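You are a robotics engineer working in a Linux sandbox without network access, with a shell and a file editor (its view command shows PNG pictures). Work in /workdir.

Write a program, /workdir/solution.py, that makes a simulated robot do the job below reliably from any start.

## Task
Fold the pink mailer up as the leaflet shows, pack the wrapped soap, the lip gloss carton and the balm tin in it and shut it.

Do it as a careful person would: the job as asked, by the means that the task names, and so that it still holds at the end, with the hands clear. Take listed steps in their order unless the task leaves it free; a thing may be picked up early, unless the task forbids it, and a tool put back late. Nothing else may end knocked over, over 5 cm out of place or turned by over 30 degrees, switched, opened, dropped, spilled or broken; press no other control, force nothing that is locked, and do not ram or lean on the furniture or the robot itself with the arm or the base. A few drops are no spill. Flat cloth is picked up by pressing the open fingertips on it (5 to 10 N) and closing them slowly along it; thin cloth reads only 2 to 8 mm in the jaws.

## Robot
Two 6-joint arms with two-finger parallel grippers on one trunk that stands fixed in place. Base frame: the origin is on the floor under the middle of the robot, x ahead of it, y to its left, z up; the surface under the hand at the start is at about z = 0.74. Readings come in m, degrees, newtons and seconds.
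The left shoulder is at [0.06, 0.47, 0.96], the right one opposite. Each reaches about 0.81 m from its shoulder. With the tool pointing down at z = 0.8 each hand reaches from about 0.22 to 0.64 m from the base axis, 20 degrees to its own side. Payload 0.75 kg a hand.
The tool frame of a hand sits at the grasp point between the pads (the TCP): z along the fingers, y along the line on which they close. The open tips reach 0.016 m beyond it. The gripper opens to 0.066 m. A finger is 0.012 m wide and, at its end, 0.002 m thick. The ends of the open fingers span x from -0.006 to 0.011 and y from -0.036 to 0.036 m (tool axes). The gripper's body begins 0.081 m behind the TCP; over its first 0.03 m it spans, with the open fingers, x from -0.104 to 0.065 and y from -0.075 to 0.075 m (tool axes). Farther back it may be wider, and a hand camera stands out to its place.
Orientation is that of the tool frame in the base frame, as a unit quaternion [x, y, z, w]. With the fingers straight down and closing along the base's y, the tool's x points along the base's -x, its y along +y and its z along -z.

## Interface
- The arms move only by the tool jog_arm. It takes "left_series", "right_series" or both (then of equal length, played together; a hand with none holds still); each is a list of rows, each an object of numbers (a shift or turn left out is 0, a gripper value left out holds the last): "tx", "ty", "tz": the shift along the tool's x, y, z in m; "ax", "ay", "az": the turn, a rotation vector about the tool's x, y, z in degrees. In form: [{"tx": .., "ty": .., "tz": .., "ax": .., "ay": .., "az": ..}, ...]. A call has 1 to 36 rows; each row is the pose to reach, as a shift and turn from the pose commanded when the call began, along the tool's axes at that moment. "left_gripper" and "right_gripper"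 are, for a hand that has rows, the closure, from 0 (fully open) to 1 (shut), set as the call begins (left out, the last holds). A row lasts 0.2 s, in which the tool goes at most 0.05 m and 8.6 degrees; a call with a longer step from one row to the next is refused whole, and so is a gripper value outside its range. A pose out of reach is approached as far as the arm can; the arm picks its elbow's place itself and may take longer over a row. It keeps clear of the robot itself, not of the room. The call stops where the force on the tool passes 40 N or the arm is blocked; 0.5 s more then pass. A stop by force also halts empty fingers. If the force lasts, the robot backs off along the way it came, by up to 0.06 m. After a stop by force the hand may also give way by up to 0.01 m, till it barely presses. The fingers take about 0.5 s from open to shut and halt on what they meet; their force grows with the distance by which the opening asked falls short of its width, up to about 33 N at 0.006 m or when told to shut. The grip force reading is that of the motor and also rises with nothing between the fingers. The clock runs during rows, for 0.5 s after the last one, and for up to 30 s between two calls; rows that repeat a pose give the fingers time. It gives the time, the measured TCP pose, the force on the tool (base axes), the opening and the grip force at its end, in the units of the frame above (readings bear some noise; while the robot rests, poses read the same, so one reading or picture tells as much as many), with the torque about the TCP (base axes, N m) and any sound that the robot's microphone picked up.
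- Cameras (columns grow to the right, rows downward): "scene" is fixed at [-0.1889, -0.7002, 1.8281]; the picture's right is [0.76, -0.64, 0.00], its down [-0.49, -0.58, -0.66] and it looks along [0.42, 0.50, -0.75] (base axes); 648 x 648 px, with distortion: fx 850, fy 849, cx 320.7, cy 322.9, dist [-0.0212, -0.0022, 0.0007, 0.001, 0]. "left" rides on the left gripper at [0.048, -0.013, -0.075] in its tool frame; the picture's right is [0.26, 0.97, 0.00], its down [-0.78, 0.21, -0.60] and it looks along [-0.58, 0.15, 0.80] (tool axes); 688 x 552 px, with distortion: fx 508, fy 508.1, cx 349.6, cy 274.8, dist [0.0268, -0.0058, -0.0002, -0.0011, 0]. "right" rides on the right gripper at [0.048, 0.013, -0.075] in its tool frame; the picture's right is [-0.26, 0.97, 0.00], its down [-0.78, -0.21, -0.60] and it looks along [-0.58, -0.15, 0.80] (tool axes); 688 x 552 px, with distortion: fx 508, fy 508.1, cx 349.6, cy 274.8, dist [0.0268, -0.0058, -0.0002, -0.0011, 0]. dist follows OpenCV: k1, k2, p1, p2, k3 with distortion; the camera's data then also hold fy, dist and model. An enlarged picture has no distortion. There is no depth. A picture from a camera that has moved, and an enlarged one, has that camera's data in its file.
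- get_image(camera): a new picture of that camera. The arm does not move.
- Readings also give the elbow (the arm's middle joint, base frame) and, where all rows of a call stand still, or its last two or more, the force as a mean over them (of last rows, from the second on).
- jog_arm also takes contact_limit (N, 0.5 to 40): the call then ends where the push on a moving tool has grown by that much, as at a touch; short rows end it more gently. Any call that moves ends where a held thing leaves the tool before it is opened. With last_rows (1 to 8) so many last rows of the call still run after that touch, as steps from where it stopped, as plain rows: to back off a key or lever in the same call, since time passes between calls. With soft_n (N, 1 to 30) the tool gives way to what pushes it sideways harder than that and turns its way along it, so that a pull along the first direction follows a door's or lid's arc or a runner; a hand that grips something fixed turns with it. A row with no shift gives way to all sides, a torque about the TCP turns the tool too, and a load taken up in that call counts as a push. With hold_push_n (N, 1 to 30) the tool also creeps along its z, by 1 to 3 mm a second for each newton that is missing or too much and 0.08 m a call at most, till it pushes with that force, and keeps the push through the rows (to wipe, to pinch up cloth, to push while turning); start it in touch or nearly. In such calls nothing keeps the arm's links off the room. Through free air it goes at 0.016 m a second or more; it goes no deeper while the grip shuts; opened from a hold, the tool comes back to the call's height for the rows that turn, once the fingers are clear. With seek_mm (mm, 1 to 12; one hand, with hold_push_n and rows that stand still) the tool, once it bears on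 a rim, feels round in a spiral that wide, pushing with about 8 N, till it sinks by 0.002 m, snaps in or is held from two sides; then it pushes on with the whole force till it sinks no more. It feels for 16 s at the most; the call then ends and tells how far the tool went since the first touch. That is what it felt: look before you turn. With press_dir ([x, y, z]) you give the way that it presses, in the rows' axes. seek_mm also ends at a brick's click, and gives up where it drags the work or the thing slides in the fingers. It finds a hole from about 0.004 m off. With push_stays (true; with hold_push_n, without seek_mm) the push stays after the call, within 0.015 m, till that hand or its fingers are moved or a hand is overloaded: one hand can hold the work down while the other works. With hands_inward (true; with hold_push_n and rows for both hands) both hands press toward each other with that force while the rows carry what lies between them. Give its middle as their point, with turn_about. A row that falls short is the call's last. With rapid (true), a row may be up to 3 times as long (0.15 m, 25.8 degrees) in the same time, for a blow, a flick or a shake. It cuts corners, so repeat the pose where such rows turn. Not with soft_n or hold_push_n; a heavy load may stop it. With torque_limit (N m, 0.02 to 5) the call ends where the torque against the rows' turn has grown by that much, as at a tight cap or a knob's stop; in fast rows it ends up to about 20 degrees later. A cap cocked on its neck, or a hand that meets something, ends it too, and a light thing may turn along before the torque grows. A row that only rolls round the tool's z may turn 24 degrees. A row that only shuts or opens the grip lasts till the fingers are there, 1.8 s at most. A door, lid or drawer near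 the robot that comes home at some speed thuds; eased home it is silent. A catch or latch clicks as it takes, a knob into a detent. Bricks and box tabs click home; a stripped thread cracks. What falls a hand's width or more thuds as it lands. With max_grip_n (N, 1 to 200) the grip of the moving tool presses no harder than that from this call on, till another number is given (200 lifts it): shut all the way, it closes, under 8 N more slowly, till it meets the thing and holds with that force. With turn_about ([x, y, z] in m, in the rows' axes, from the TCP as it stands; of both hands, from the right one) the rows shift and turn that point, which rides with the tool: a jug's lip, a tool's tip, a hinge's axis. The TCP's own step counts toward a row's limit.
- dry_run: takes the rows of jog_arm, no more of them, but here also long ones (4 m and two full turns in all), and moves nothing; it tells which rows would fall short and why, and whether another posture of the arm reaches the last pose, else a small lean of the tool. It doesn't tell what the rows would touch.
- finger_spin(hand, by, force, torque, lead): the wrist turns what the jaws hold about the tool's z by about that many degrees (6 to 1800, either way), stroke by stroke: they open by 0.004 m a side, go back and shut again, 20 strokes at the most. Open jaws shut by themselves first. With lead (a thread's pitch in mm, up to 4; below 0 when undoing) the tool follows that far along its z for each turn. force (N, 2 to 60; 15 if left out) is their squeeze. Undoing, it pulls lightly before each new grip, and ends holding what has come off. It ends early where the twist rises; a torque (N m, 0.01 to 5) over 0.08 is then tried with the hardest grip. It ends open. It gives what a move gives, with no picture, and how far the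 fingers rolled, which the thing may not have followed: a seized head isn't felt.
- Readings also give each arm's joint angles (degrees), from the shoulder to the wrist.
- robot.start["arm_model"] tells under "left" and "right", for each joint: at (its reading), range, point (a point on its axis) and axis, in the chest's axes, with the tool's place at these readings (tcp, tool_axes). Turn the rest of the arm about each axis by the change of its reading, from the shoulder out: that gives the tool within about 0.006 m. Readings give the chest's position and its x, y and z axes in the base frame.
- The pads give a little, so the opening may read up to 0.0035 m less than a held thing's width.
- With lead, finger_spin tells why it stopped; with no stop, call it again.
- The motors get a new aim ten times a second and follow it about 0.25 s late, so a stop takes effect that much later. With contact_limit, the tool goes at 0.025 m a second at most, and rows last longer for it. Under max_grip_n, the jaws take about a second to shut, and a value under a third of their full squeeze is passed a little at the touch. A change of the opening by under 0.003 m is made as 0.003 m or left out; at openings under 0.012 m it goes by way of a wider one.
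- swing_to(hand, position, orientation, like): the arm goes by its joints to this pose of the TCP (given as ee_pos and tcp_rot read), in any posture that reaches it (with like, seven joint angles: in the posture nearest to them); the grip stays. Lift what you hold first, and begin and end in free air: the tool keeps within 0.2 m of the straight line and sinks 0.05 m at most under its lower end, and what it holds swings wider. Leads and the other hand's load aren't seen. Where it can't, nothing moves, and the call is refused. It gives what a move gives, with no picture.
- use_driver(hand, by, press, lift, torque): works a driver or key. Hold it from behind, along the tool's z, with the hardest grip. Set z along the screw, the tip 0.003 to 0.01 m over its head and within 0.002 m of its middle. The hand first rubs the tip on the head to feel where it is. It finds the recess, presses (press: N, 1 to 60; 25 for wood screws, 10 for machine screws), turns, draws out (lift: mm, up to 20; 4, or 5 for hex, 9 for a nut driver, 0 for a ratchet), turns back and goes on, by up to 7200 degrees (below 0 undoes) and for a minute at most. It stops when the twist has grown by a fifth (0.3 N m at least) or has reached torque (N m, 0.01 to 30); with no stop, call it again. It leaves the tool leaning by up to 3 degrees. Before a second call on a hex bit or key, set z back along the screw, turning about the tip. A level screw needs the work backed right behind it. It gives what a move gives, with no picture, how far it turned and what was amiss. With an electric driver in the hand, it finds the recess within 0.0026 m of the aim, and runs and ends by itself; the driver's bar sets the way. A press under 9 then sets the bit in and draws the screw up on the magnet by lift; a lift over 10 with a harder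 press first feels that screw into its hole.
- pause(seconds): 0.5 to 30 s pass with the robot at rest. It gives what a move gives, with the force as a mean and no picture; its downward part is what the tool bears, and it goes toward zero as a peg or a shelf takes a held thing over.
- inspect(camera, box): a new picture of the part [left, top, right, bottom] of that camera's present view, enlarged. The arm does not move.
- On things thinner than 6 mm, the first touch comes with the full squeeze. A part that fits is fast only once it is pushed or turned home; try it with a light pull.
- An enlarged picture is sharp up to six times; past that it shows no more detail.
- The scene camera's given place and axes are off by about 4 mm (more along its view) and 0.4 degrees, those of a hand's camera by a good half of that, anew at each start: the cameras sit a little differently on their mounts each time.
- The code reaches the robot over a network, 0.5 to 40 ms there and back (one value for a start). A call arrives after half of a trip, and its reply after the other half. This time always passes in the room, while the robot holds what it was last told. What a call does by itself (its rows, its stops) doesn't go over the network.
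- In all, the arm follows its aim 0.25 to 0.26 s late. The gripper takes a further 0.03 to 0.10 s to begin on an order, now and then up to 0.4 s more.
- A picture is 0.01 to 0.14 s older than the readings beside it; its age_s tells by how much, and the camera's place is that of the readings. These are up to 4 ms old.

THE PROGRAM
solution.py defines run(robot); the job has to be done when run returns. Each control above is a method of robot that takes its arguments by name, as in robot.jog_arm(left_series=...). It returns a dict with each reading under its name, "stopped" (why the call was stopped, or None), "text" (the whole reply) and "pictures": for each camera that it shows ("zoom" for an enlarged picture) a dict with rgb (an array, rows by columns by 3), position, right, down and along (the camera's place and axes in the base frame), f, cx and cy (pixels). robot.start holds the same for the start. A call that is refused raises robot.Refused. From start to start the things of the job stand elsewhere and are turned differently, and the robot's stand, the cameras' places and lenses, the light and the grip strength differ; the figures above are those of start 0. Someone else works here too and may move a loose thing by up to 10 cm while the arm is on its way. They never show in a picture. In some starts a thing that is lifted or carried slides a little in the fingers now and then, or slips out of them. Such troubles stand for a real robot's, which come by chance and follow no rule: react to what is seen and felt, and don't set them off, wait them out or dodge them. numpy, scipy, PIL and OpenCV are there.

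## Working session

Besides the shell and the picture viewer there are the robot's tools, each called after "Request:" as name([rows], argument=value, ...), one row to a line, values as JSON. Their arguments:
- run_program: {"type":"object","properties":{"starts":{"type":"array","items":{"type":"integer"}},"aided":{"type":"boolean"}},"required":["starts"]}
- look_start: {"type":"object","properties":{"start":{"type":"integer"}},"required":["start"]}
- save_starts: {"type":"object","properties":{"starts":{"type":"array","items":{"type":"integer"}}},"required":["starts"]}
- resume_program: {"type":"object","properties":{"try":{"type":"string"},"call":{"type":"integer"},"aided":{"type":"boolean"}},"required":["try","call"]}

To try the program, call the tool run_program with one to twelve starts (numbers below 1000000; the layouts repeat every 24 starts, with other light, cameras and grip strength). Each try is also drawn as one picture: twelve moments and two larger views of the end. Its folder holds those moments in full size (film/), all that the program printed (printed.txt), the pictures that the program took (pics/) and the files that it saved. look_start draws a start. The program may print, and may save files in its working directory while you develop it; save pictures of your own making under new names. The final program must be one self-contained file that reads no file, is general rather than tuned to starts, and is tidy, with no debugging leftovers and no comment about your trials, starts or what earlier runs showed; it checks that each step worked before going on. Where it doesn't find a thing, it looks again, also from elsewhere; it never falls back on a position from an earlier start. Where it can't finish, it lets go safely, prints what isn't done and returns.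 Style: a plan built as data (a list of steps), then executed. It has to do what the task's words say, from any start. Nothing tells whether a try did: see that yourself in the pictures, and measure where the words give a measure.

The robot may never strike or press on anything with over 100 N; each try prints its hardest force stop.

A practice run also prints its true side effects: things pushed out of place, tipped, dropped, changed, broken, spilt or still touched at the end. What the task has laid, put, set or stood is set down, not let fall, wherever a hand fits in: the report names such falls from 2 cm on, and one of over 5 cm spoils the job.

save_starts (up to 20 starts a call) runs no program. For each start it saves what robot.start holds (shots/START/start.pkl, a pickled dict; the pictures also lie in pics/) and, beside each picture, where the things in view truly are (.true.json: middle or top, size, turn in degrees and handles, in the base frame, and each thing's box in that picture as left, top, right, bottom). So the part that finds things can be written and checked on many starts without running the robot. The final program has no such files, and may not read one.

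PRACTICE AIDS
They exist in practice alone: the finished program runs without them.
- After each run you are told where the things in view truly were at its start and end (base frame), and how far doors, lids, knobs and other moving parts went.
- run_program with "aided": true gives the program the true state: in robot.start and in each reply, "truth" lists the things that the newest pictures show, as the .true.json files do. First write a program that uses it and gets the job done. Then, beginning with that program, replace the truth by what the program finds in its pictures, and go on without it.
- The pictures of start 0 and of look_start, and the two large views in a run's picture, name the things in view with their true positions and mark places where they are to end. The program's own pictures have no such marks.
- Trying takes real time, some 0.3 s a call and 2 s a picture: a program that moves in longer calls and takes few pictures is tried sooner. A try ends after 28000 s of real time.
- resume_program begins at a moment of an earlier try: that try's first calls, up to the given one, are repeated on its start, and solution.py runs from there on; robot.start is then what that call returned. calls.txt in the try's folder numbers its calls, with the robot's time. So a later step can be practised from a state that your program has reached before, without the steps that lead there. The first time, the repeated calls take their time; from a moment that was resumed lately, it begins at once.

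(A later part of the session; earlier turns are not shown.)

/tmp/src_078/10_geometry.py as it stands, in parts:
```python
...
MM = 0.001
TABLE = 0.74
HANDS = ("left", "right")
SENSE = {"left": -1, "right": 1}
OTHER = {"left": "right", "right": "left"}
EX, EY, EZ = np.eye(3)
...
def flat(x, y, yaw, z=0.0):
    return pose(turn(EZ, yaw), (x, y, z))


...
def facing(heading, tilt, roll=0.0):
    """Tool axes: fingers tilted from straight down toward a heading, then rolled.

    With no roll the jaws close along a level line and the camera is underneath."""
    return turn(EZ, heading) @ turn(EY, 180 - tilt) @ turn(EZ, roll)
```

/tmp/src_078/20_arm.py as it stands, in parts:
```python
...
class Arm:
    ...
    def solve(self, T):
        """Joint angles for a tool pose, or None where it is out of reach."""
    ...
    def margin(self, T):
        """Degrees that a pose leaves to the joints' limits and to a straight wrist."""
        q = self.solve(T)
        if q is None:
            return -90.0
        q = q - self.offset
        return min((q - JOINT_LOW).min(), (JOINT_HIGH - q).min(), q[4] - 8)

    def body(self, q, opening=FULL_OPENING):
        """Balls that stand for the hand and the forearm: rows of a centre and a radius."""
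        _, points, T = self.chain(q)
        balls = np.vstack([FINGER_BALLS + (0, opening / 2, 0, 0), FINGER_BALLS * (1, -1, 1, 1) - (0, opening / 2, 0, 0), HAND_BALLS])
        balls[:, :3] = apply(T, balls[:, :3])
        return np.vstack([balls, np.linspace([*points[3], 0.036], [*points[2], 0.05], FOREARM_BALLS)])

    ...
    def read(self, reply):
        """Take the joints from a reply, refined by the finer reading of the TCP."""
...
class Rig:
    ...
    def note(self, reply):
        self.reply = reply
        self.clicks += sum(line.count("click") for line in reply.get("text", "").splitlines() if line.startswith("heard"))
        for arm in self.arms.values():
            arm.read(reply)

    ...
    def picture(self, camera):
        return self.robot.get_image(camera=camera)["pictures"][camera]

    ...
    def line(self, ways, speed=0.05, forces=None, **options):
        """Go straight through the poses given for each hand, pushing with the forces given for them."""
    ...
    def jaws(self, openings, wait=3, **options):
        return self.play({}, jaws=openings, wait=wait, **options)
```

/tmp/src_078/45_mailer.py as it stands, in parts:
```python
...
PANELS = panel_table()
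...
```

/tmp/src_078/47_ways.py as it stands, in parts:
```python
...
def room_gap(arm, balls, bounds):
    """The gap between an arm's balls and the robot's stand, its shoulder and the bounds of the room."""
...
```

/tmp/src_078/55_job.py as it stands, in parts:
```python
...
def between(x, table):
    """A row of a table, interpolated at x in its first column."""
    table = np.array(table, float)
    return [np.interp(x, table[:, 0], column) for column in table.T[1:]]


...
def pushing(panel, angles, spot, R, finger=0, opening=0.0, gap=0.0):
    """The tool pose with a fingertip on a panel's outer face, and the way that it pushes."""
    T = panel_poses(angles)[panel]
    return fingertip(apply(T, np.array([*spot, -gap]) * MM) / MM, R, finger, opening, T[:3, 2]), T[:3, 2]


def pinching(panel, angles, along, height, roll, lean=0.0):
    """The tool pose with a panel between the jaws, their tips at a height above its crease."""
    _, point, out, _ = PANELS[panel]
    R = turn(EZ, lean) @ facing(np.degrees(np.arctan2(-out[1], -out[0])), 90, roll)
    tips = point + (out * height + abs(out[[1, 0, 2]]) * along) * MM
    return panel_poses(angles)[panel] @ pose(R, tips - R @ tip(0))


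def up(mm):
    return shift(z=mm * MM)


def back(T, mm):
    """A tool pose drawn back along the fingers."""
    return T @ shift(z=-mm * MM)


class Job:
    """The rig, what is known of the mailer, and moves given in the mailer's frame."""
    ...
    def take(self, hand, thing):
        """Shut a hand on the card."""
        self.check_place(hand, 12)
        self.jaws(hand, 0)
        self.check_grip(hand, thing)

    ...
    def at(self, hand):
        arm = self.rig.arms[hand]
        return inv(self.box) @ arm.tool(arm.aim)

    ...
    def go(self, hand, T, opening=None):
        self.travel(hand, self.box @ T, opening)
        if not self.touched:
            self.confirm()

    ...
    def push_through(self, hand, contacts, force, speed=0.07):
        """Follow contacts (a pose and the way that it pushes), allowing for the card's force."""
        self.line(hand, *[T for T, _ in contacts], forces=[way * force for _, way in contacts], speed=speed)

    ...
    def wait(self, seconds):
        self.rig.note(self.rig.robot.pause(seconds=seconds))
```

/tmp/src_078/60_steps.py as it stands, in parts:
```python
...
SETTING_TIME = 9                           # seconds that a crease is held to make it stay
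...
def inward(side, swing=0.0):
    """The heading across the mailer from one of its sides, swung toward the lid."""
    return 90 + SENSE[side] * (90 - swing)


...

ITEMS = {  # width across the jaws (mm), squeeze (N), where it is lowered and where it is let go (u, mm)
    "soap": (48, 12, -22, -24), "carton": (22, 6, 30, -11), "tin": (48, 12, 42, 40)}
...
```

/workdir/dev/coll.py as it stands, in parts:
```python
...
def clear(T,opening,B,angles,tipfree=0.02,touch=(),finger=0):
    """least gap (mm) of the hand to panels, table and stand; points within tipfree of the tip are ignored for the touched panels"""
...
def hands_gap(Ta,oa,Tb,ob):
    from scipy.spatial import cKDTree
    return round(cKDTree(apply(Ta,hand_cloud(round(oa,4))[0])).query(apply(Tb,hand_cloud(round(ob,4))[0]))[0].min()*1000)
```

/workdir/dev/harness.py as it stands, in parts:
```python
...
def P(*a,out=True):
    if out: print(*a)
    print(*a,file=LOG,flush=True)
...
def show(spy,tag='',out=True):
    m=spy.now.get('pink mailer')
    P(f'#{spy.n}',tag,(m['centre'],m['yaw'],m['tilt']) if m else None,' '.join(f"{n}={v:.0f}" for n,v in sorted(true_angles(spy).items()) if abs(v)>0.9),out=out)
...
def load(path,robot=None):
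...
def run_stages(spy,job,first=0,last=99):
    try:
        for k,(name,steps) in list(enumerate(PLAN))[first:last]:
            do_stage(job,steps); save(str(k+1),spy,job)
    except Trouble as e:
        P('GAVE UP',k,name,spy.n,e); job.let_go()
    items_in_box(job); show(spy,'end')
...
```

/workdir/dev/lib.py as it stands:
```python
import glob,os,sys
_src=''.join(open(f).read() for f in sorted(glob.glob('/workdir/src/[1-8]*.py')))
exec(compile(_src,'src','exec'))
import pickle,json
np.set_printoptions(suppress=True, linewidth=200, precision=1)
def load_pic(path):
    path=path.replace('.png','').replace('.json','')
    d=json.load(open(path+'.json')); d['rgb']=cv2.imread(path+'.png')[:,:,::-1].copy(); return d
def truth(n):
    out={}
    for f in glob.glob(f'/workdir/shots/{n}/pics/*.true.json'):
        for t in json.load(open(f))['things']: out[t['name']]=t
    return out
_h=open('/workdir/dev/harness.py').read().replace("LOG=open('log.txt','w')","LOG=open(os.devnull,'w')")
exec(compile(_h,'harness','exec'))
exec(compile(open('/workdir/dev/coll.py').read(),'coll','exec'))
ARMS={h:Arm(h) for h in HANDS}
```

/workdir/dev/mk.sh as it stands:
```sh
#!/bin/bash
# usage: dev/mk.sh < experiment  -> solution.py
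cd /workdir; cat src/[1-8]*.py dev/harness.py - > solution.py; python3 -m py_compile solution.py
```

```bash
cd /workdir; grep -h HELD runs/078_start*/log.txt | cut -c1-120 | awk '{print}' | head -150
```

```text
#352 HELD soap gripped 0.60 [-2.  2.] true [ 4.  3. 11.] 0 op48 [ 0.  0. -0.]
#355 HELD soap over 0.56 [-1.  1.] true [ 7.  1. 10.] 0 op48 [0. 0. 1.]
#357 HELD soap down 0.35 [34.  2.] true [ 6.  1. 10.] 6 op48 [-1.  2.  3.]
#374 HELD carton gripped 0.54 [ 6. -0.] true [ 3.  4. 10.] 0 op21 [-1. -0. -2.]
#377 HELD carton over 0.59 [-1.  0.] true [ 6.  0. 12.] 1 op21 [0. 0. 1.]
#379 HELD carton down 0.22 [41.  1.] true [ 6.  0. 12.] 8 op21 [ 1. -1.  1.]
#396 HELD tin gripped 0.63 [5. 3.] true [ 4. -1. 11.] 0 op46 [ 2.  1. -0.]
#399 HELD tin over 0.84 [1. 0.] true [ 2.  1. 12.] 0 op46 [1. 2. 1.]
#401 HELD tin down 0.24 [32. 21.] true [ 2.  0. 12.] 12 op46 [ 0. -1.  1.]
#357 HELD soap gripped 0.64 [-4.  1.] true [ 7. -2. 10.] 0 op48 [ 2.  1. -0.]
#360 HELD soap over 0.63 [-2.  1.] true [6. 0. 9.] 0 op48 [ 0. -0. -1.]
#362 HELD soap down 0.29 [36. -6.] true [ 6.  0. 10.] 6 op48 [-1.  1.  1.]
#379 HELD carton gripped 0.64 [0. 0.] true [ 6. -2. 12.] 0 op21 [1. 0. 0.]
#382 HELD carton over 0.58 [-4. -1.] true [ 7.  0. 11.] 0 op21 [ 0. -0.  0.]
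#384 HELD carton down 0.09 [41. -1.] true [ 6.  1. 11.] 8 op21 [ 2.  0. -1.]
#403 HELD tin gripped 0.59 [-3.  2.] true [ 5.  1. 13.] 0 op47 [ 3. -1.  1.]
#406 HELD tin over 0.68 [-7.  0.] true [ 6.  0. 12.] 0 op47 [1. 2. 1.]
#408 HELD tin down 0.11 [ 12. -38.] true [ 6.  0. 12.] 12 op47 [ 2. -2.  1.]
#359 HELD soap gripped 0.58 [-8.  1.] true [ 3. -0. 11.] 0 op48 [2. 2. 1.]
#362 HELD soap over 0.57 [-8.  1.] true [ 7. -0. 12.] 21 op48 [-0.  0. -0.]
#364 HELD soap down 0.48 [-12.  -2.] true [ 6. -1. 12.] 17 op48 [1. 2. 6.]
#389 HELD carton gripped 0.57 [16.  0.] true [ 4. -0. 10.] 0 op22 [1. 2. 0.]
#392 HELD carton over 0.60 [-5.  1.] true [ 6. -1. 11.] 21 op22 [1. 1. 2.]
#394 HELD carton down 0.38 [-11.  -0.] true [ 6. -1. 10.] 16 op22 [1. 2. 6.]
#413 HELD tin gripped 0.67 [-2.  0.] true [ 2.  0. 12.] 0 op46 [3. 2. 0.]
#416 HELD tin over 0.76 [-1.  1.] true [ 5. -1. 12.] 0 op46 [-0. -0.  1.]
#418 HELD tin down 0.57 [-4. -1.] true [ 4. -1. 12.] 12 op46 [-0.  1.  2.]
#346 HELD soap gripped 0.67 [-5. -0.] true [10.  1.  9.] 0 op48 [ 3.  1. -1.]
#349 HELD soap over 0.67 [-5. -0.] true [8. 0. 9.] 14 op48 [ 1. -0.  2.]
#351 HELD soap down 0.31 [26. -9.] true [ 8.  0. 10.] 14 op48 [-1.  1.  3.]
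#368 HELD carton gripped 0.59 [-5.  0.] true [ 8.  1. 12.] 0 op22 [1. 3. 2.]
#371 HELD carton over 0.62 [-6.  0.] true [ 7.  0. 12.] 7 op22 [-1.  1.  0.]
#373 HELD carton down 0.36 [33.  1.] true [ 9.  0. 14.] 12 op22 [2. 2. 6.]
#390 HELD tin gripped 0.69 [0. 1.] true [ 5.  0. 11.] 0 op46 [2. 3. 0.]
#393 HELD tin over 0.72 [-1.  0.] true [ 5.  0. 12.] 0 op46 [0. 1. 0.]
#395 HELD tin down 0.07 [  1. -31.] true [ 5.  0. 12.] 12 op46 [ 0. -2.  2.]
#344 HELD soap gripped 0.60 [-1. -1.] true [9. 0. 8.] 0 op48 [2. 0. 1.]
#347 HELD soap over 0.60 [0. 0.] true [ 8. -0.  8.] 0 op48 [-0.  1. -1.]
#349 HELD soap down 0.36 [31. -6.] true [8. 1. 8.] 6 op48 [-0.  3.  5.]
#366 HELD carton gripped 0.56 [-0. -1.] true [11.  0.  7.] 0 op22 [2. 1. 1.]
#369 HELD carton over 0.61 [-1. -1.] true [10. -0.  6.] 0 op22 [-0.  2.  0.]
#371 HELD carton down 0.02 [47.  3.] true [11.  1.  6.] 8 op22 [1. 0. 1.]
#388 HELD tin gripped 0.69 [-1.  4.] true [9. 1. 8.] 0 op46 [3. 1. 1.]
#391 HELD tin over 0.84 [-3. -1.] true [8. 0. 8.] 0 op46 [ 0.  1. -0.]
#393 HELD tin down 0.64 [-5.  2.] true [8. 1. 8.] 12 op46 [4. 1. 9.]
#345 HELD soap gripped 0.61 [-7.  2.] true [ 5. -0. 12.] 0 op48 [1. 2. 2.]
#348 HELD soap over 0.59 [-7.  2.] true [ 6. -0. 13.] 14 op48 [-1.  1. -3.]
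#350 HELD soap down 0.37 [25.  3.] true [ 6. -0. 12.] 12 op48 [-0.  1.  4.]
#369 HELD carton gripped 0.54 [18. -2.] true [ 6. -1. 10.] 0 op22 [ 1.  1. -0.]
#372 HELD carton over 0.58 [-3.  0.] true [ 6. -0. 11.] 7 op22 [-1. -2. -0.]
#374 HELD carton down 0.28 [41.  0.] true [ 6.  0. 11.] 11 op22 [1. 3. 0.]
#393 HELD tin gripped 0.57 [4. 1.] true [ 3.  1. 13.] 0 op47 [3. 1. 1.]
#396 HELD tin over 0.80 [-4. -0.] true [ 4.  1. 14.] 0 op47 [1. 1. 0.]
#398 HELD tin down 0.31 [-1.  2.] true [ 3. -0. 14.] 12 op47 [2. 0. 2.]
#322 HELD soap gripped 0.66 [-2.  1.] true [9. 5. 9.] 0 op48 [ 1.  1. -0.]
#325 HELD soap over 0.62 [-1.  1.] true [7. 1. 8.] 0 op48 [ 0. -0.  1.]
#327 HELD soap down 0.30 [35.  1.] true [7. 1. 9.] 6 op48 [-1.  1.  1.]
#352 HELD carton gripped 0.70 [ 1. -0.] true [ 7.  5. 10.] 0 op21 [1. 0. 1.]
#355 HELD carton over 0.66 [-1.  0.] true [ 7.  1. 10.] 0 op21 [ 1. -0.  1.]
#357 HELD carton down 0.23 [35. -0.] true [7. 1. 9.] 8 op21 [ 2. -0.  1.]
#376 HELD tin gripped 0.73 [0. 0.] true [ 8.  2. 10.] 0 op47 [1. 1. 1.]
#379 HELD tin over 0.73 [-1.  0.] true [ 3.  1. 12.] 0 op47 [-1.  1.  0.]
#381 HELD tin down 0.06 [ 14. -31.] true [ 4.  1. 12.] 12 op47 [ 1. -0.  1.]
#354 HELD soap gripped 0.55 [-2. -1.] true [9. 0. 8.] 0 op48 [2. 0. 0.]
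#357 HELD soap over 0.59 [-1.  1.] true [8. 0. 7.] 0 op48 [-1.  0. -0.]
#359 HELD soap down 0.26 [32.  1.] true [9. 1. 7.] 6 op48 [-1.  1. -0.]
#376 HELD carton gripped 0.61 [ 1. -0.] true [9. 0. 9.] 0 op22 [1. 1. 1.]
#379 HELD carton over 0.60 [-3. -0.] true [8. 0. 9.] 7 op22 [ 0.  1. -1.]
#381 HELD carton down 0.32 [35.  0.] true [8. 1. 9.] 12 op22 [1. 2. 4.]
#398 HELD tin gripped 0.56 [ 2. -2.] true [7. 0. 9.] 0 op47 [ 2.  1. -1.]
#401 HELD tin over 0.83 [ 1. -1.] true [4. 0. 9.] 0 op47 [-0.  0. -1.]
#403 HELD tin down 0.08 [ 20. -30.] true [6. 1. 9.] 12 op47 [0. 1. 1.]
#349 HELD soap gripped 0.67 [-5.  1.] true [11.  0.  9.] 0 op48 [3. 1. 2.]
#352 HELD soap over 0.63 [-5.  1.] true [ 9. -1.  8.] 7 op48 [-0.  1. -1.]
#354 HELD soap down 0.22 [34.  0.] true [9. 0. 8.] 9 op48 [-0. -0.  2.]
#371 HELD carton gripped 0.53 [ 9. -1.] true [17.  1.  8.] 0 op21 [4. 2. 1.]
#374 HELD carton over 0.54 [-9. -0.] true [14. -1.  6.] 14 op21 [ 0.  1. -0.]
#376 HELD carton down 0.26 [44.  0.] true [15.  0.  5.] 14 op21 [ 1. -0.  3.]
#393 HELD tin gripped 0.66 [-4. -1.] true [13. -1.  8.] 0 op46 [ 4. -2.  2.]
#396 HELD tin over 0.81 [-6. -2.] true [10. -1.  6.] 0 op46 [ 0. -0.  1.]
#398 HELD tin down 0.07 [-49.  28.] true [11.  1.  6.] 12 op46 [ 3. -1.  3.]
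#324 HELD soap gripped 0.62 [-1.  1.] true [ 6. -1. 10.] 0 op48 [ 1.  2. -0.]
#327 HELD soap over 0.59 [-1.  1.] true [ 6.  0. 10.] 0 op48 [ 0. -1. -1.]
#329 HELD soap down 0.30 [35.  1.] true [ 6.  0. 10.] 6 op48 [-2.  1.  1.]
#348 HELD carton gripped 0.62 [0. 0.] true [ 6. -1. 11.] 0 op22 [1. 1. 0.]
#351 HELD carton over 0.62 [-1. -0.] true [ 6.  0. 11.] 0 op22 [-0.  0.  0.]
#353 HELD carton down 0.17 [37.  0.] true [ 6.  0. 11.] 8 op22 [ 1. -1.  0.]
#372 HELD tin gripped 0.74 [0. 3.] true [ 5. -1. 11.] 0 op47 [3. 0. 0.]
#375 HELD tin over 0.82 [-2.  0.] true [ 5. -0. 11.] 0 op47 [-1.  0. -1.]
#377 HELD tin down 0.16 [18. 12.] true None None op47 [ 1. -0.  1.]
#359 HELD soap gripped 0.63 [-8.  2.] true [ 6. -0. 11.] 0 op47 [1. 2. 0.]
#362 HELD soap over 0.63 [-7.  2.] true [ 7.  0. 12.] 21 op47 [0. 0. 2.]
#364 HELD soap down 0.42 [-11.  -3.] true [ 6. -0. 10.] 16 op48 [1. 3. 5.]
```

```bash
cd /workdir; for d in runs/07[678]_start*; do echo -n "$d: "; grep -B1 "fold_wing done" $d/log.txt | grep LOOK | sed -E 's/.*at\(([^)]*)\).*(.lwi=[0-9]+\/[0-9]+).*/\1 \2/' | tr '\n' ' '; grep -o "cal .*" $d/log.txt | head -1; done; sed -n 1,200p dev/coll.py | head -90
```

```text
runs/076_start3: 389,111,-88 llwi=92/91 #323 LOOK 0.91 1s at(391,111,-88) err(1,-3,0.1) rock 0/0 liw=90/98 lwto=90/81 cal 12 0.38 [12.5 -6.2 -0.1] [421.8 280.9] -57
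runs/077_start0: 375,109,-87 llwi=91/91 #330 LOOK 0.98 1s at(378,109,-87) err(1,-4,0.4) rock 0/0 liw=90/99 lwto=90/80 cal 12 0.36 [ 0.7 -0.5 -0.4] [354.5  96.9] -117
runs/077_start1: 371,111,-87 llwi=92/92 #333 LOOK 0.98 1s at(371,112,-87) err(1,-3,-0.4) rock 0/0 liw=90/98 lwto=90/81 cal 11 0.38 [-3.2  5.4 -0.7] [350.3  82.1] -77
runs/077_start2: 389,111,-89 llwi=94/94 #299 LOOK 0.86 1s at(390,111,-89) err(-1,-1,-0.4) rock 0/0 liw=90/99 lwto=90/80 cal 12 0.32 [-2.9  2.9 -0.3] [407.1 283. ] -64
runs/077_start4: 374,109,-87 llwi=90/92 #318 LOOK 0.97 1s at(373,110,-87) err(-0,-2,0.0) rock 0/0 liw=90/100 lwto=90/80 cal 12 0.32 [-5.2  3.7  0.1] [359.9 240.1] -61
runs/077_start5: 358,112,-88 llwi=92/92 #341 LOOK 0.97 1s at(358,112,-88) err(2,-2,0.6) rock 0/0 liw=90/100 lwto=90/80 cal 12 0.43 [-0.9  2.8  0.8] [299.  143.7] -105
runs/077_start6: 371,108,-89 llwi=88/94 #362 LOOK 0.80 8s at(378,109,-89) err(0,-8,0.1) rock 0/0 liw=90/99 lwto=90/80 cal 12 0.47 [-0.6  1.  -0.6] [370.5 142.3] -86
runs/078_start10: 357,108,-87 llwi=92/93 358,108,-87 rlwi=93/91 cal 12 0.45 [-0.7 -1.  -0.2] [322.3 197.2] -59
runs/078_start11: 387,108,-88 llwi=92/93 #338 LOOK 0.99 1s at(387,108,-88) err(1,-1,0.6) rock 0/0 liw=90/99 lwto=90/80 cal 12 0.64 [ 2.2  0.2 -1. ] [412.7 129.1] -59
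runs/078_start12: cal 12 0.62 [ 2.7  0.8 -0.1] [289.5 268.6] -60
runs/078_start13: 356,108,-88 llwi=91/91 #332 LOOK 0.96 1s at(355,108,-88) err(2,-1,0.5) rock 0/0 liw=90/99 lwto=90/80 cal 12 0.45 [ 2.3 -0.1  0.2] [291.8 146.3] -63
runs/078_start14: 373,107,-88 llwi=94/93 #327 LOOK 0.93 1s at(373,107,-88) err(2,-1,0.2) rock 0/0 liw=90/98 lwto=90/82 cal 12 0.5 [ 1.9  1.2 -0. ] [357.3 142.2] -57
runs/078_start15: 385,109,-88 llwi=90/92 #323 LOOK 0.99 1s at(383,109,-88) err(1,0,-0.1) rock 0/0 liw=90/99 lwto=90/80 cal 12 0.58 [ 5.  -1.8  1.4] [427.7 228.1] -84
runs/078_start16: 391,111,-88 llwi=92/92 #326 LOOK 0.94 1s at(392,111,-88) err(2,-1,0.5) rock 0/0 liw=90/98 lwto=90/81 cal 12 0.34 [ 1.5 -6.3 -0.3] [414.9 199.2] -87
runs/078_start17: 355,115,-88 llwi=93/92 #301 LOOK 0.92 1s at(356,115,-89) err(1,-2,-0.5) rock 0/0 liw=90/97 lwto=90/82 cal 12 0.54 [ 1.1  0.8 -0.1] [311.3 118.6] -73
runs/078_start18: 377,108,-88 llwi=94/93 #335 LOOK 0.97 1s at(378,108,-88) err(2,-3,-0.1) rock 0/0 l=-6/-2 liw=90/99 lwto=90/80 cal 12 0.33 [ 2.1 -0.1  0.6] [366.5 239. ] -71
runs/078_start7: 385,109,-87 llwi=95/96 386,110,-86 rlwi=74/72 cal 12 0.45 [-0.6  3.7  0.6] [383.  164.1] -76
runs/078_start8: 359,112,-89 llwi=75/73 #301 LOOK 0.90 1s at(360,112,-89) err(2,-4,0.0) rock 0/0 liw=90/99 lwto=90/80 cal 12 0.49 [-2.3  5.7 -0.1] [317.4 165.8] -72
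runs/078_start9: 377,114,-88 llwi=92/91 #340 LOOK 0.97 1s at(379,113,-88) err(1,-1,0.2) rock 0/0 liw=90/99 lwto=90/80 cal 12 0.41 [-2.9 -2.2 -0.6] [354.1 152.8] -78
from scipy.optimize import nnls
from scipy.spatial import ConvexHull
def boxpts(x,y,z): return np.array([(a,b,c) for a in x for b in y for c in z],float)*MM
def hand_parts(opening):
    h=opening/2/MM; P={}
    for s in(-1,1):
        P[f'f{s}']=np.vstack([boxpts((-1.6,8.05),(s*h,s*(h+2.5)),(15.9,)),boxpts((-25,24),(s*(h+5.8),s*(h+27.5)),(-45,))])
        P[f'c{s}']=boxpts((-27,27),(s*(h+3),s*(h+28)),(-45,-75))
    P['rail']=boxpts((-20,22),(-77,77),(-70,-92))
    P['motor']=boxpts((-30,30),(-35,35),(-92,-200))
    P['cam']=boxpts((20,65),(-30,30),(-68,-105))
    P['stalk']=np.vstack([boxpts((-30,),(-20,20),(-100,-140)),boxpts((-70,),(-20,20),(-110,-140))])
    P['block']=np.vstack([boxpts((-62,),(-22,22),(-100,-135)),boxpts((-105,),(-22,22),(-83,-120))])
    return P
def dist(A,B):
    ca,cb=A.mean(0),B.mean(0)
    D=(A[:,None]-B[None]).reshape(-1,3)*1000
    w=3000; M=np.vstack([D.T,np.full(len(D),w)])
    x,_=nnls(M,np.array([0,0,0,w],float),maxiter=500)
    return np.linalg.norm(D.T@x/x.sum())
def hand_at(T,opening): return {k:apply(T,v) for k,v in hand_parts(opening).items()}
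def panels_at(B,angles):
    out={}
    for n,T in panel_poses(angles).items():
        o=PANELS[n][3]; o=o[ConvexHull(o).vertices]
        out[n]=apply(B@T,np.vstack([np.insert(o,2,0,1),np.insert(o,2,CARD,1)]))
    return out
def gaps(A,B,limit=30):
    out=[]
    for a,p in A.items():
        for b,q in B.items():
            if max((p.min(0)-q.max(0)).max(),(q.min(0)-p.max(0)).max())*1000>limit: continue
            d=dist(p,q)
            if d<limit: out.append((round(d,1),a,b))
    return sorted(out)
def draw(groups,eye,target,size=420,scale=1100,img=None):
    z=unit(np.array(target)-eye); x=unit(np.cross(z,EZ if abs(z[2])<0.999 else EY)); y=np.cross(z,x); R=np.array([x,y,z])
    im=np.full((size,size,3),235,np.uint8); zb=np.full((size,size),1e9,np.float32); gx,gy=np.meshgrid(np.arange(size),np.arange(size))
    for parts,col in groups:
        for p in parts.values():
            c=(p-target)@R.T; H=ConvexHull(c,qhull_options='QJ')
            for s,e in zip(H.simplices,H.equations):
                if e[2]>-1e-3: continue
                m=np.zeros((size,size),np.uint8); cv2.fillConvexPoly(m,np.round((c[s,:2]*scale+size/2)*16).astype(np.int32),1,shift=4); m=m>0
                d=-(e[3]+e[0]*(gx[m]-size/2)/scale+e[1]*(gy[m]-size/2)/scale)/e[2]; d=np.clip(d,c[s,2].min(),c[s,2].max())
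                k=d<zb[m]; ii=(gy[m][k],gx[m][k]); zb[ii]=d[k]; im[ii]=np.array(col)*(0.45+0.55*abs(e[:3]@unit((0.3,0.5,0.8))))
    return im
def views(groups,target,eyes=((0,0,1),(0,-1,0.001),(-0.6,-0.8,0.7)),**k):
    return np.hstack([draw(groups,np.array(target)+e,np.array(target),**k) for e in eyes])
PINK,BLUE,GREEN=(255,150,170),(90,130,255),(90,200,110)
import functools,itertools
@functools.lru_cache(None)
def hand_cloud(opening,step=0.006):
    pts=[];names=[]
    for n,p in hand_parts(opening).items():
        H=ConvexHull(p,qhull_options='QJ'); q=[]
        for s in H.simplices:
            a,b,c=p[s]; k=int(max(np.linalg.norm(a-b),np.linalg.norm(a-c),np.linalg.norm(b-c))/step)+1
            q+=[a+(b-a)*i/k+(c-a)*j/k for i in range(k+1) for j in range(k+1-i)]
        q=np.array(q); _,i=np.unique(np.round(q/(step*(0.6 if n[0]=='f' else 1.2))),axis=0,return_index=True); q=np.vstack([q[i],p])
        pts.append(q); names+=[n]*len(q)
    return np.vstack(pts),np.array(names)
_PL={n:ConvexHull(PANELS[n][3]).equations for n in PANELS}
def panel_gaps(pts,B,angles):
    out={}
    for n,T in panel_poses(angles).items():
        q=apply(inv(B@T),pts); e=_PL[n]
        d=np.maximum((q[:,:2]@e[:,:2].T+e[:,2]).max(1),0); out[n]=np.hypot(d,np.maximum(abs(q[:,2]-0.0015)-0.0015,0))
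    return out
def clear(T,opening,B,angles,tipfree=0.02,touch=(),finger=0):
    """least gap (mm) of the hand to panels, table and stand; points within tipfree of the tip are ignored for the touched panels"""
    c,names=hand_cloud(round(opening,4)); w=apply(T,c); near=(c[:,2]>TIP_Z-tipfree)&(c[:,1]*finger>=0); best=(99,'')
    for n,d in panel_gaps(w,B,angles).items():
        if n in touch or touch=='all': d=np.where(near,1,d)
        i=d.argmin(); best=min(best,(d[i]*1000,names[i]+'/'+short(n)))
    d=np.where(c[:,2]>TIP_Z-0.02,1,w[:,2]-TABLE); i=d.argmin(); best=min(best,(d[i]*1000,names[i]+'/table'))
    d=np.maximum(w[:,0]-0.18,w[:,2]-0.83); i=d.argmin(); best=min(best,(d[i]*1000,names[i]+'/stand'))
    return round(best[0],1),best[1]
def hands_gap(Ta,oa,Tb,ob):
    from scipy.spatial import cKDTree
    return round(cKDTree(apply(Ta,hand_cloud(round(oa,4))[0])).query(apply(Tb,hand_cloud(round(ob,4))[0]))[0].min()*1000)
```

```bash
cd /workdir; cat > /tmp/e1.py <<'EOF'
def fold_wing(job, side):
    sense, holder, wing = SENSE[side], OTHER[side], f"{side} lid wing"
    grip = pinching("front wall", {"front wall": 90}, -sense * 12, 28, -90 * sense, -20 * sense)

    def contact(angle, gap=0.0):
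        swing, give = between(angle, [(0, -20, 0), (15, -16, 12), (35, -11, 18), (60, -5, 14), (90, 2, 4), (150, 15, -6)])
        angles = {**job.angles, wing: angle, "lid": job.angles["lid"] + give}
        return pushing(wing, angles, (sense * 122, 168), facing(inward(side, swing), 66, 90 * sense), gap=gap)
    job.go(holder, up(55) @ grip, opening=40)
    job.line(holder, grip)
    job.take(holder, "front wall")
    job.line(holder, grip, forces=-12 * EZ)
    start = contact(-5, 12)[0]
    job.go(side, back(start, 35), opening=0)
    job.line(side, start, speed=0.08)
    P({k:round(v) for k,v in job.angles.items() if 'lid' in k or 'back w' in k}); show(job.rig.robot)
    for angle in np.linspace(0, 150, 11):
        job.push_through(side, [contact(angle)], 5); job.rig.picture('scene'); job.note(angle)
    job.wait(SETTING_TIME)
    for angle in np.linspace(130, 65, 5):
        job.push_through(side, [contact(angle)], 0); job.rig.picture('scene'); job.note(angle)
    job.angles[wing] = 88
    job.line(side, back(job.at(side), 45), speed=0.12); job.note('back')
def run(robot):
    t=robot.start['time_s']
    s=open('/tmp/which').read().split()
    spy,job=load(s[0],robot)
    fold_wing(job,s[1])
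EOF
dev/mk.sh < /tmp/e1.py; echo "078_start8/ck_7.pkl left" > /tmp/which; ls runs/078_start8 | head -30
```

```text
calls.txt
ck_0.pkl
ck_1.pkl
ck_10.pkl
ck_11.pkl
ck_12.pkl
ck_2.pkl
ck_3.pkl
ck_4.pkl
ck_5.pkl
ck_6.pkl
ck_7.pkl
ck_8.pkl
ck_9.pkl
film
film.png
held_carton_down_353.pkl
held_carton_gripped_348.pkl
held_carton_over_351.pkl
held_soap_down_329.pkl
held_soap_gripped_324.pkl
held_soap_over_327.pkl
held_tin_down_377.pkl
held_tin_gripped_372.pkl
held_tin_over_375.pkl
log.txt
look_0037.pkl
look_0056.pkl
look_0076.pkl
look_0087.pkl
```

Request:
resume_program(try="078_start8", call=267, aided=true)

```text
start 8: the program ran to its end; ended at 688 s after 40 calls; force stops 0; side effects: gift front is still touched; picture: runs/079_start8/film.png
truly, at the start (base frame, m): pink mailer middle [0.32, 0.16, 0.741], turned -73.0 degrees; wrapped soap middle [0.311, -0.167, 0.755], turned 88.0 degrees; pink mailer inside top [0.323, 0.161, 0.743], turned -73.0 degrees; lip gloss carton middle [0.396, -0.169, 0.755], turned 88.0 degrees; balm tin middle [0.476, -0.171, 0.754], turned 88.0 degrees; project board middle [0.396, -0.169, 0.743], turned 88.0 degrees; pink mailer right outer wall middle [0.357, 0.041, 0.741], turned to -0.0 degrees (shut 90.0, open 0.0); pink mailer back wall middle [0.406, 0.187, 0.741], turned to -0.0 degrees (shut 90.0, open 0.0); pink mailer front wall middle [0.233, 0.133, 0.741], turned to 0.0 degrees (shut 90.0, open 0.0); pink mailer right back ear middle [0.439, 0.075, 0.741], turned to 0.0 degrees (shut 90.0, open 0.0); pink mailer right wall top middle [0.367, 0.007, 0.741], turned to 0.0 degrees (shut 90.0, open 0.0); pink mailer right front ear middle [0.269, 0.023, 0.741], turned to -0.0 degrees (shut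 90.0, open 0.0); pink mailer right inner wall middle [0.377, -0.025, 0.741], turned to 0.0 degrees (shut 90.0, open 0.0); pink mailer left outer wall middle [0.283, 0.279, 0.741], turned to -0.0 degrees (shut 90.0, open 0.0); pink mailer lid middle [0.491, 0.213, 0.741], turned to -0.0 degrees (shut 90.0, open 0.0); pink mailer left back ear middle [0.37, 0.297, 0.741], turned to 0.0 degrees (shut 90.0, open 0.0)
truly, at the end (base frame, m): pink mailer middle [0.356, 0.104, 0.742], turned -90.0 degrees; wrapped soap middle [0.311, -0.167, 0.755], turned 88.0 degrees; pink mailer inside top [0.36, 0.104, 0.743], turned -90.0 degrees; lip gloss carton middle [0.396, -0.169, 0.755], turned 88.0 degrees; balm tin middle [0.476, -0.171, 0.754], turned 88.0 degrees; pink mailer front wall middle [0.297, 0.104, 0.773], turned to 90.1 degrees (shut 90.0, open 0.0); pink mailer left lid wing middle [0.402, 0.193, 0.865], turned to 72.3 degrees (shut 90.0, open 0.0); pink mailer right inner wall middle [0.356, 0.018, 0.775], turned to 99.6 degrees (shut 90.0, open 0.0); pink mailer left wall top middle [0.356, 0.194, 0.805], turned to 80.1 degrees (shut 90.0, open 0.0); pink mailer right wall top middle [0.356, 0.014, 0.805], turned to 79.6 degrees (shut 90.0, open 0.0); pink mailer right outer wall middle [0.356, 0.011, 0.773], turned to 89.6 degrees (shut 90.0, open 0.0); pink mailer left outer wall middle [0.356, 0.198, 0.773], turned to 89.6 degrees (shut 90.0, open 0.0); pink mailer right back ear middle [0.39, 0.014, 0.772], turned to 89.5 degrees (shut 90.0, open 0.0); pink mailer left back ear middle [0.389, 0.194, 0.772], turned to 89.5 degrees (shut 90.0, open 0.0); pink mailer left inner wall middle [0.356, 0.191, 0.775], turned to 99.1 degrees (shut 90.0, open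 0.0); pink mailer back wall middle [0.416, 0.104, 0.773], turned to 89.1 degrees (shut 90.0, open 0.0)
truly, parts that move: pink mailer right outer wall turns from 90 (shut) to 0 (open) degrees: -0 at the start, -0.1 to 90.5 on the way, 89.6 at the end; pink mailer back wall turns from 90 (shut) to 0 (open) degrees: -0 at the start, -0 to 144.5 on the way, 89.1 at the end; pink mailer front wall turns from 90 (shut) to 0 (open) degrees: 0 at the start, -0.2 to 138.5 on the way, 90.1 at the end; pink mailer right back ear turns from 90 (shut) to 0 (open) degrees: 0 at the start, -19 to 145.6 on the way, 89.5 at the end; pink mailer right wall top turns from 90 (shut) to 0 (open) degrees: 0 at the start, -0.1 to 91.2 on the way, 79.6 at the end; pink mailer right front ear turns from 90 (shut) to 0 (open) degrees: -0 at the start, -5.5 to 146.4 on the way, 89.5 at the end; pink mailer right inner wall turns from 90 (shut) to 0 (open) degrees: 0 at the start, 0 to 101.7 on the way, 99.6 at the end; pink mailer left outer wall turns from 90 (shut) to 0 (open) degrees: -0 at the start, -0 to 90.4 on the way, 89.6 at the end
{'back wall': 92, 'lid': -2, 'left lid wing': -5, 'right lid wing': 2}
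#273  ([0.356, 0.105, 0.742], -89.0, 0) bw=89 fw=90 lbe=90 lfe=90 llwi=-5 lwto=80 rbe=90 rfe=90 riw=100 row=90 rwto=80
#275 0.0 l:m[ 1 -3  1] op0 r:m[-1 -2 -1] op2 box(1,-2,1,z1,t0) bw=90 fw=90 lbe=90 liw=99 llwi=4 low=90 lwto=80 rbe=90 riw=100 row=90 rwto=80
#277 15.0 l:m[ 2 -3  0] op0 r:m[-1 -2 -1] op2 box(1,-2,1,z2,t1) llwi=22
#279 30.0 l:m[ 1 -4 -2] op0 r:m[-1 -2 -1] op2 box(1,-2,1,z2,t2) llwi=33
#281 45.0 l:m[ 1 -4 -1] op0 r:m[-1 -2 -1] op2 box(1,-2,1,z2,t1) llwi=40
#283 60.0 l:m[ 1 -4 -1] op0 r:m[-1 -2 -1] op2 box(1,-2,-0,z2,t1) llwi=54
#285 75.0 l:m[ 2 -4 -2] op0 r:m[-1 -2 -1] op2 box(1,-2,-0,z1,t1) llwi=68
#287 90.0 l:m[ 2 -4 -2] op0 r:m[-1 -2 -1] op2 box(1,-2,-0,z1,t1) l=-7 llwi=81
#289 105.0 l:m[ 1 -4 -2] op0 r:m[-1 -2 -1] op2 box(1,-2,-0,z1,t1) llwi=93
#291 120.0 l:m[ 0 -3 -2] op0 r:m[-1 -1 -1] op2 box(1,-2,-0,z1,t0) l=-11 llwi=103
#293 135.0 l:m[ 0 -3 -3] op0 r:m[-0 -1 -1] op2 box(2,-2,-0,z1,t0) bw=86 l=-13 llwi=112
#295 150.0 l:m[ 0 -2 -3] op0 r:m[-0 -1 -1] op2 box(2,-2,-0,z0,t0) l=-16 llwi=122
#298 130.0 l:m[ 0 -3 -3] op0 r:m[-0 -1 -1] op2 box(2,-2,-0,z0,t0) bw=87 l=-13 llwi=109
#300 113.75 l:m[ 1 -2 -2] op0 r:m[-0 -1 -1] op2 box(2,-2,-0,z1,t0) l=-11 llwi=98
#302 97.5 l:m[ 0 -1 -1] op0 r:m[-0 -1 -1] op2 box(2,-2,-0,z1,t0) llwi=85
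#304 81.25 l:m[ 0  0 -1] op0 r:m[-0 -1 -1] op2 box(2,-2,-0,z1,t0) l=-7 llwi=72
#306 65.0 l:m[ 1 -1 -0] op0 r:m[-0 -1 -1] op2 box(2,-2,-0,z1,t0) bw=89
#307 back l:m[ 0 -1 -0] op0 r:m[-0 -1 -1] op2 box(2,-2,-0,z1,t0)
```

```bash
cd /workdir; cat > /tmp/t1.py <<'EOF'
exec(open('/workdir/dev/lib.py').read())
A={**{n:0 for n in PANELS},'front wall':90,'back wall':89}
for s in HANDS:
    for n in('outer wall','wall top','inner wall','front ear','back ear'): A[f'{s} {n}']=90
for x in (0.355,0.39):
  B=flat(x,0.11,-88,TABLE)
  for side in HANDS:
    sense=SENSE[side]; wing=f'{side} lid wing'; holder=OTHER[side]
    grip = pinching("front wall", {"front wall": 90}, -sense * 12, 28, -90 * sense, -20 * sense)
    for tilt in (50,66,80):
      for roll in (0,180):
        out=[]
        for angle,swing,give,op in [(-5,-24,0,66),(15,-20,12,66),(35,-14,18,66),(60,-6,14,66),(90,0,4,66),(115,0,0,60),(140,0,0,29)]:
            ang={**A,wing:angle,'lid':give}
            R=facing(inward(side,swing),tilt,roll); f=-int(np.sign(R[1,1]))
            T=pushing(wing,ang,(sense*122,168),R,f,op)[0]
            arm=ARMS[side]; m=arm.margin(B@T)
            g=room_gap(arm,arm.body(arm.solve(B@T),op*MM),(0.585 if x<0.36 else 0.675,0.65))*1000 if m>-80 else 0
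            out.append(f"{m:.0f}/{g:.0f}/{clear(B@T,op*MM,B,ang,0.012,(wing,),f)[0]:.0f}/{hands_gap(T,op*MM,grip,0.003)}")
        print(x,side,tilt,roll,*out)
EOF
python3 /tmp/t1.py
```

```text
0.355 left 50 0 32/74/0/141 35/99/2/126 34/119/5/114 33/136/6/100 35/141/8/83 38/143/8/72 38/138/0/69
0.355 left 50 180 31/71/0/141 36/97/2/126 40/117/6/114 43/135/7/100 41/141/8/83 40/142/9/72 38/138/0/69
0.355 left 66 0 25/63/0/141 24/90/4/127 20/111/7/114 17/130/9/100 16/140/11/83 17/138/11/73 17/138/0/71
0.355 left 66 180 24/60/0/141 29/87/4/127 32/109/7/114 36/129/9/100 38/139/11/83 38/137/12/73 38/138/0/72
0.355 left 80 0 18/55/0/142 18/82/4/128 12/104/8/115 7/125/10/100 5/135/13/83 6/132/13/73 6/135/1/72
0.355 left 80 180 17/53/0/142 21/80/4/128 24/102/8/115 27/123/10/100 30/133/13/83 30/131/14/73 30/136/1/72
0.355 right 50 0 10/63/0/141 18/88/2/126 23/108/5/114 27/125/6/100 28/134/8/83 26/134/8/72 25/140/0/69
0.355 right 50 180 10/60/0/141 17/85/2/126 23/105/6/114 27/123/7/100 28/133/8/83 26/132/9/72 25/139/0/69
0.355 right 66 0 6/51/0/141 14/78/4/127 19/99/7/114 23/118/9/100 25/128/11/83 24/127/11/73 23/134/0/71
0.355 right 66 180 6/49/0/141 13/75/4/127 18/97/7/114 23/116/9/100 25/127/11/83 23/126/12/73 22/132/0/72
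0.355 right 80 0 1/36/0/142 8/69/4/128 13/91/8/115 17/111/10/100 19/122/13/83 18/121/13/73 18/127/1/72
0.355 right 80 180 -0/34/0/142 8/67/4/128 12/89/8/115 17/110/10/100 19/121/13/83 17/119/14/73 17/122/1/72
0.39 left 50 0 27/129/0/141 32/154/2/126 36/173/5/114 37/175/6/100 40/176/8/83 42/178/8/72 40/173/0/69
0.39 left 50 180 26/126/0/141 31/152/2/126 35/172/6/114 39/173/7/100 42/176/8/83 41/178/9/72 40/173/0/69
0.39 left 66 0 20/118/0/141 25/145/4/127 25/162/7/114 22/164/9/100 21/156/11/83 22/157/11/73 22/153/0/71
0.39 left 66 180 19/115/0/141 24/142/4/127 28/161/7/114 32/163/9/100 35/157/11/83 35/159/12/73 35/154/0/72
0.39 left 80 0 13/110/0/142 18/137/4/128 18/155/8/115 12/156/10/100 10/148/13/83 11/149/13/73 11/149/1/72
0.39 left 80 180 12/108/0/142 17/135/4/128 21/155/8/115 24/157/10/100 27/143/13/83 27/144/14/73 27/144/1/72
0.39 right 50 0 -4/118/0/141 11/143/2/126 17/163/5/114 22/179/6/100 24/167/8/83 22/166/8/72 21/164/0/69
0.39 right 50 180 -3/115/0/141 10/140/2/126 17/160/6/114 22/178/7/100 24/164/8/83 22/165/9/72 21/161/0/69
0.39 right 66 0 -5/106/0/141 7/133/4/127 14/154/7/114 19/152/9/100 21/158/11/83 20/156/11/73 19/154/0/71
0.39 right 66 180 -6/104/0/141 7/130/4/127 13/152/7/114 18/153/9/100 21/154/11/83 19/152/12/73 18/150/0/72
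0.39 right 80 0 -12/91/0/142 2/124/4/128 8/146/8/115 13/144/10/100 16/144/13/83 14/144/13/73 14/138/1/72
0.39 right 80 180 -13/89/0/142 1/122/4/128 8/144/8/115 13/139/10/100 15/144/13/83 14/145/14/73 13/139/1/72
```

```bash
cd /workdir; python3 - <<'EOF'
import re
s=open('src/60_steps.py').read()
a=s.index('def fold_wing'); b=s.index('ITEMS = {')
s=s[:a]+'''def fold_wing(job, side):
    """Push a wing round with one finger, then pinch it to the lid with the other one behind."""
    sense, holder, wing = SENSE[side], OTHER[side], f"{side} lid wing"
    grip = pinching("front wall", {"front wall": 90}, -sense * 12, 28, -90 * sense, -20 * sense)

    def contact(angle, opening=0.0, gap=0.0):
        swing, give = between(angle, [(0, -20, 0), (15, -17, 12), (35, -13, 18), (60, -6, 14), (90, 0, 4), (115, 0, 0)])
        angles = {**job.angles, wing: angle, "lid": job.angles["lid"] + give}
        return pushing(wing, angles, (sense * 122, 168), facing(inward(side, swing), 62), sense, opening, gap)
    first = max(job.angles[wing], 0)
    job.go(holder, up(55) @ grip, opening=40)
    job.line(holder, grip)
    job.take(holder, "front wall")
    job.line(holder, grip, forces=-12 * EZ)
    start = contact(first - 5, 66 * (first > 40), 12)[0]
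    job.go(side, back(start, 35), opening=66 * (first > 40))
    job.line(side, start, speed=0.08)
    if first <= 40:
        job.push_through(side, [contact(angle) for angle in np.linspace(first, 45, 4)], 5)
        job.line(side, contact(45, 66)[0], opening=66, speed=0.08)
    job.note("opened")
    job.push_through(side, [contact(angle, 66) for angle in np.linspace(max(first, 55), 118, 5)], 5)
    job.note(118)
    job.line(side, contact(130, 45)[0], opening=45)
    job.note(130)
    job.line(side, contact(145, 24)[0], opening=24, max_grip_n=14, wait=3)
    job.note(145)
    job.wait(SETTING_TIME)
    job.note("held")
    job.line(side, contact(130, 45)[0], opening=45, max_grip_n=200)
    job.line(side, contact(118, 66)[0], opening=66)
    job.push_through(side, [contact(angle, 66) for angle in (105, 90, 75)], 0)
    job.angles[wing] = 93
    job.line(side, back(job.at(side), 45), speed=0.12)
    job.line(holder, grip, forces=np.zeros(3))
    job.jaws(holder, 30)
    job.line(holder, up(55) @ grip, speed=0.12)


'''+s[b:]
open('src/60_steps.py','w').write(s)
EOF
cat > /tmp/e1.py <<'EOF'
_n=Job.note
def pnote(job,tag):
    job.rig.picture('scene'); _n(job,tag)
Job.note=pnote
def run(robot):
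    s=open('/tmp/which').read().split()
    spy,job=load(s[0],robot)
    run_stages(spy,job,int(s[1]),int(s[2]))
EOF
dev/mk.sh < /tmp/e1.py; echo "078_start8/ck_7.pkl 7 9" > /tmp/which
```

```text
(no output)
```

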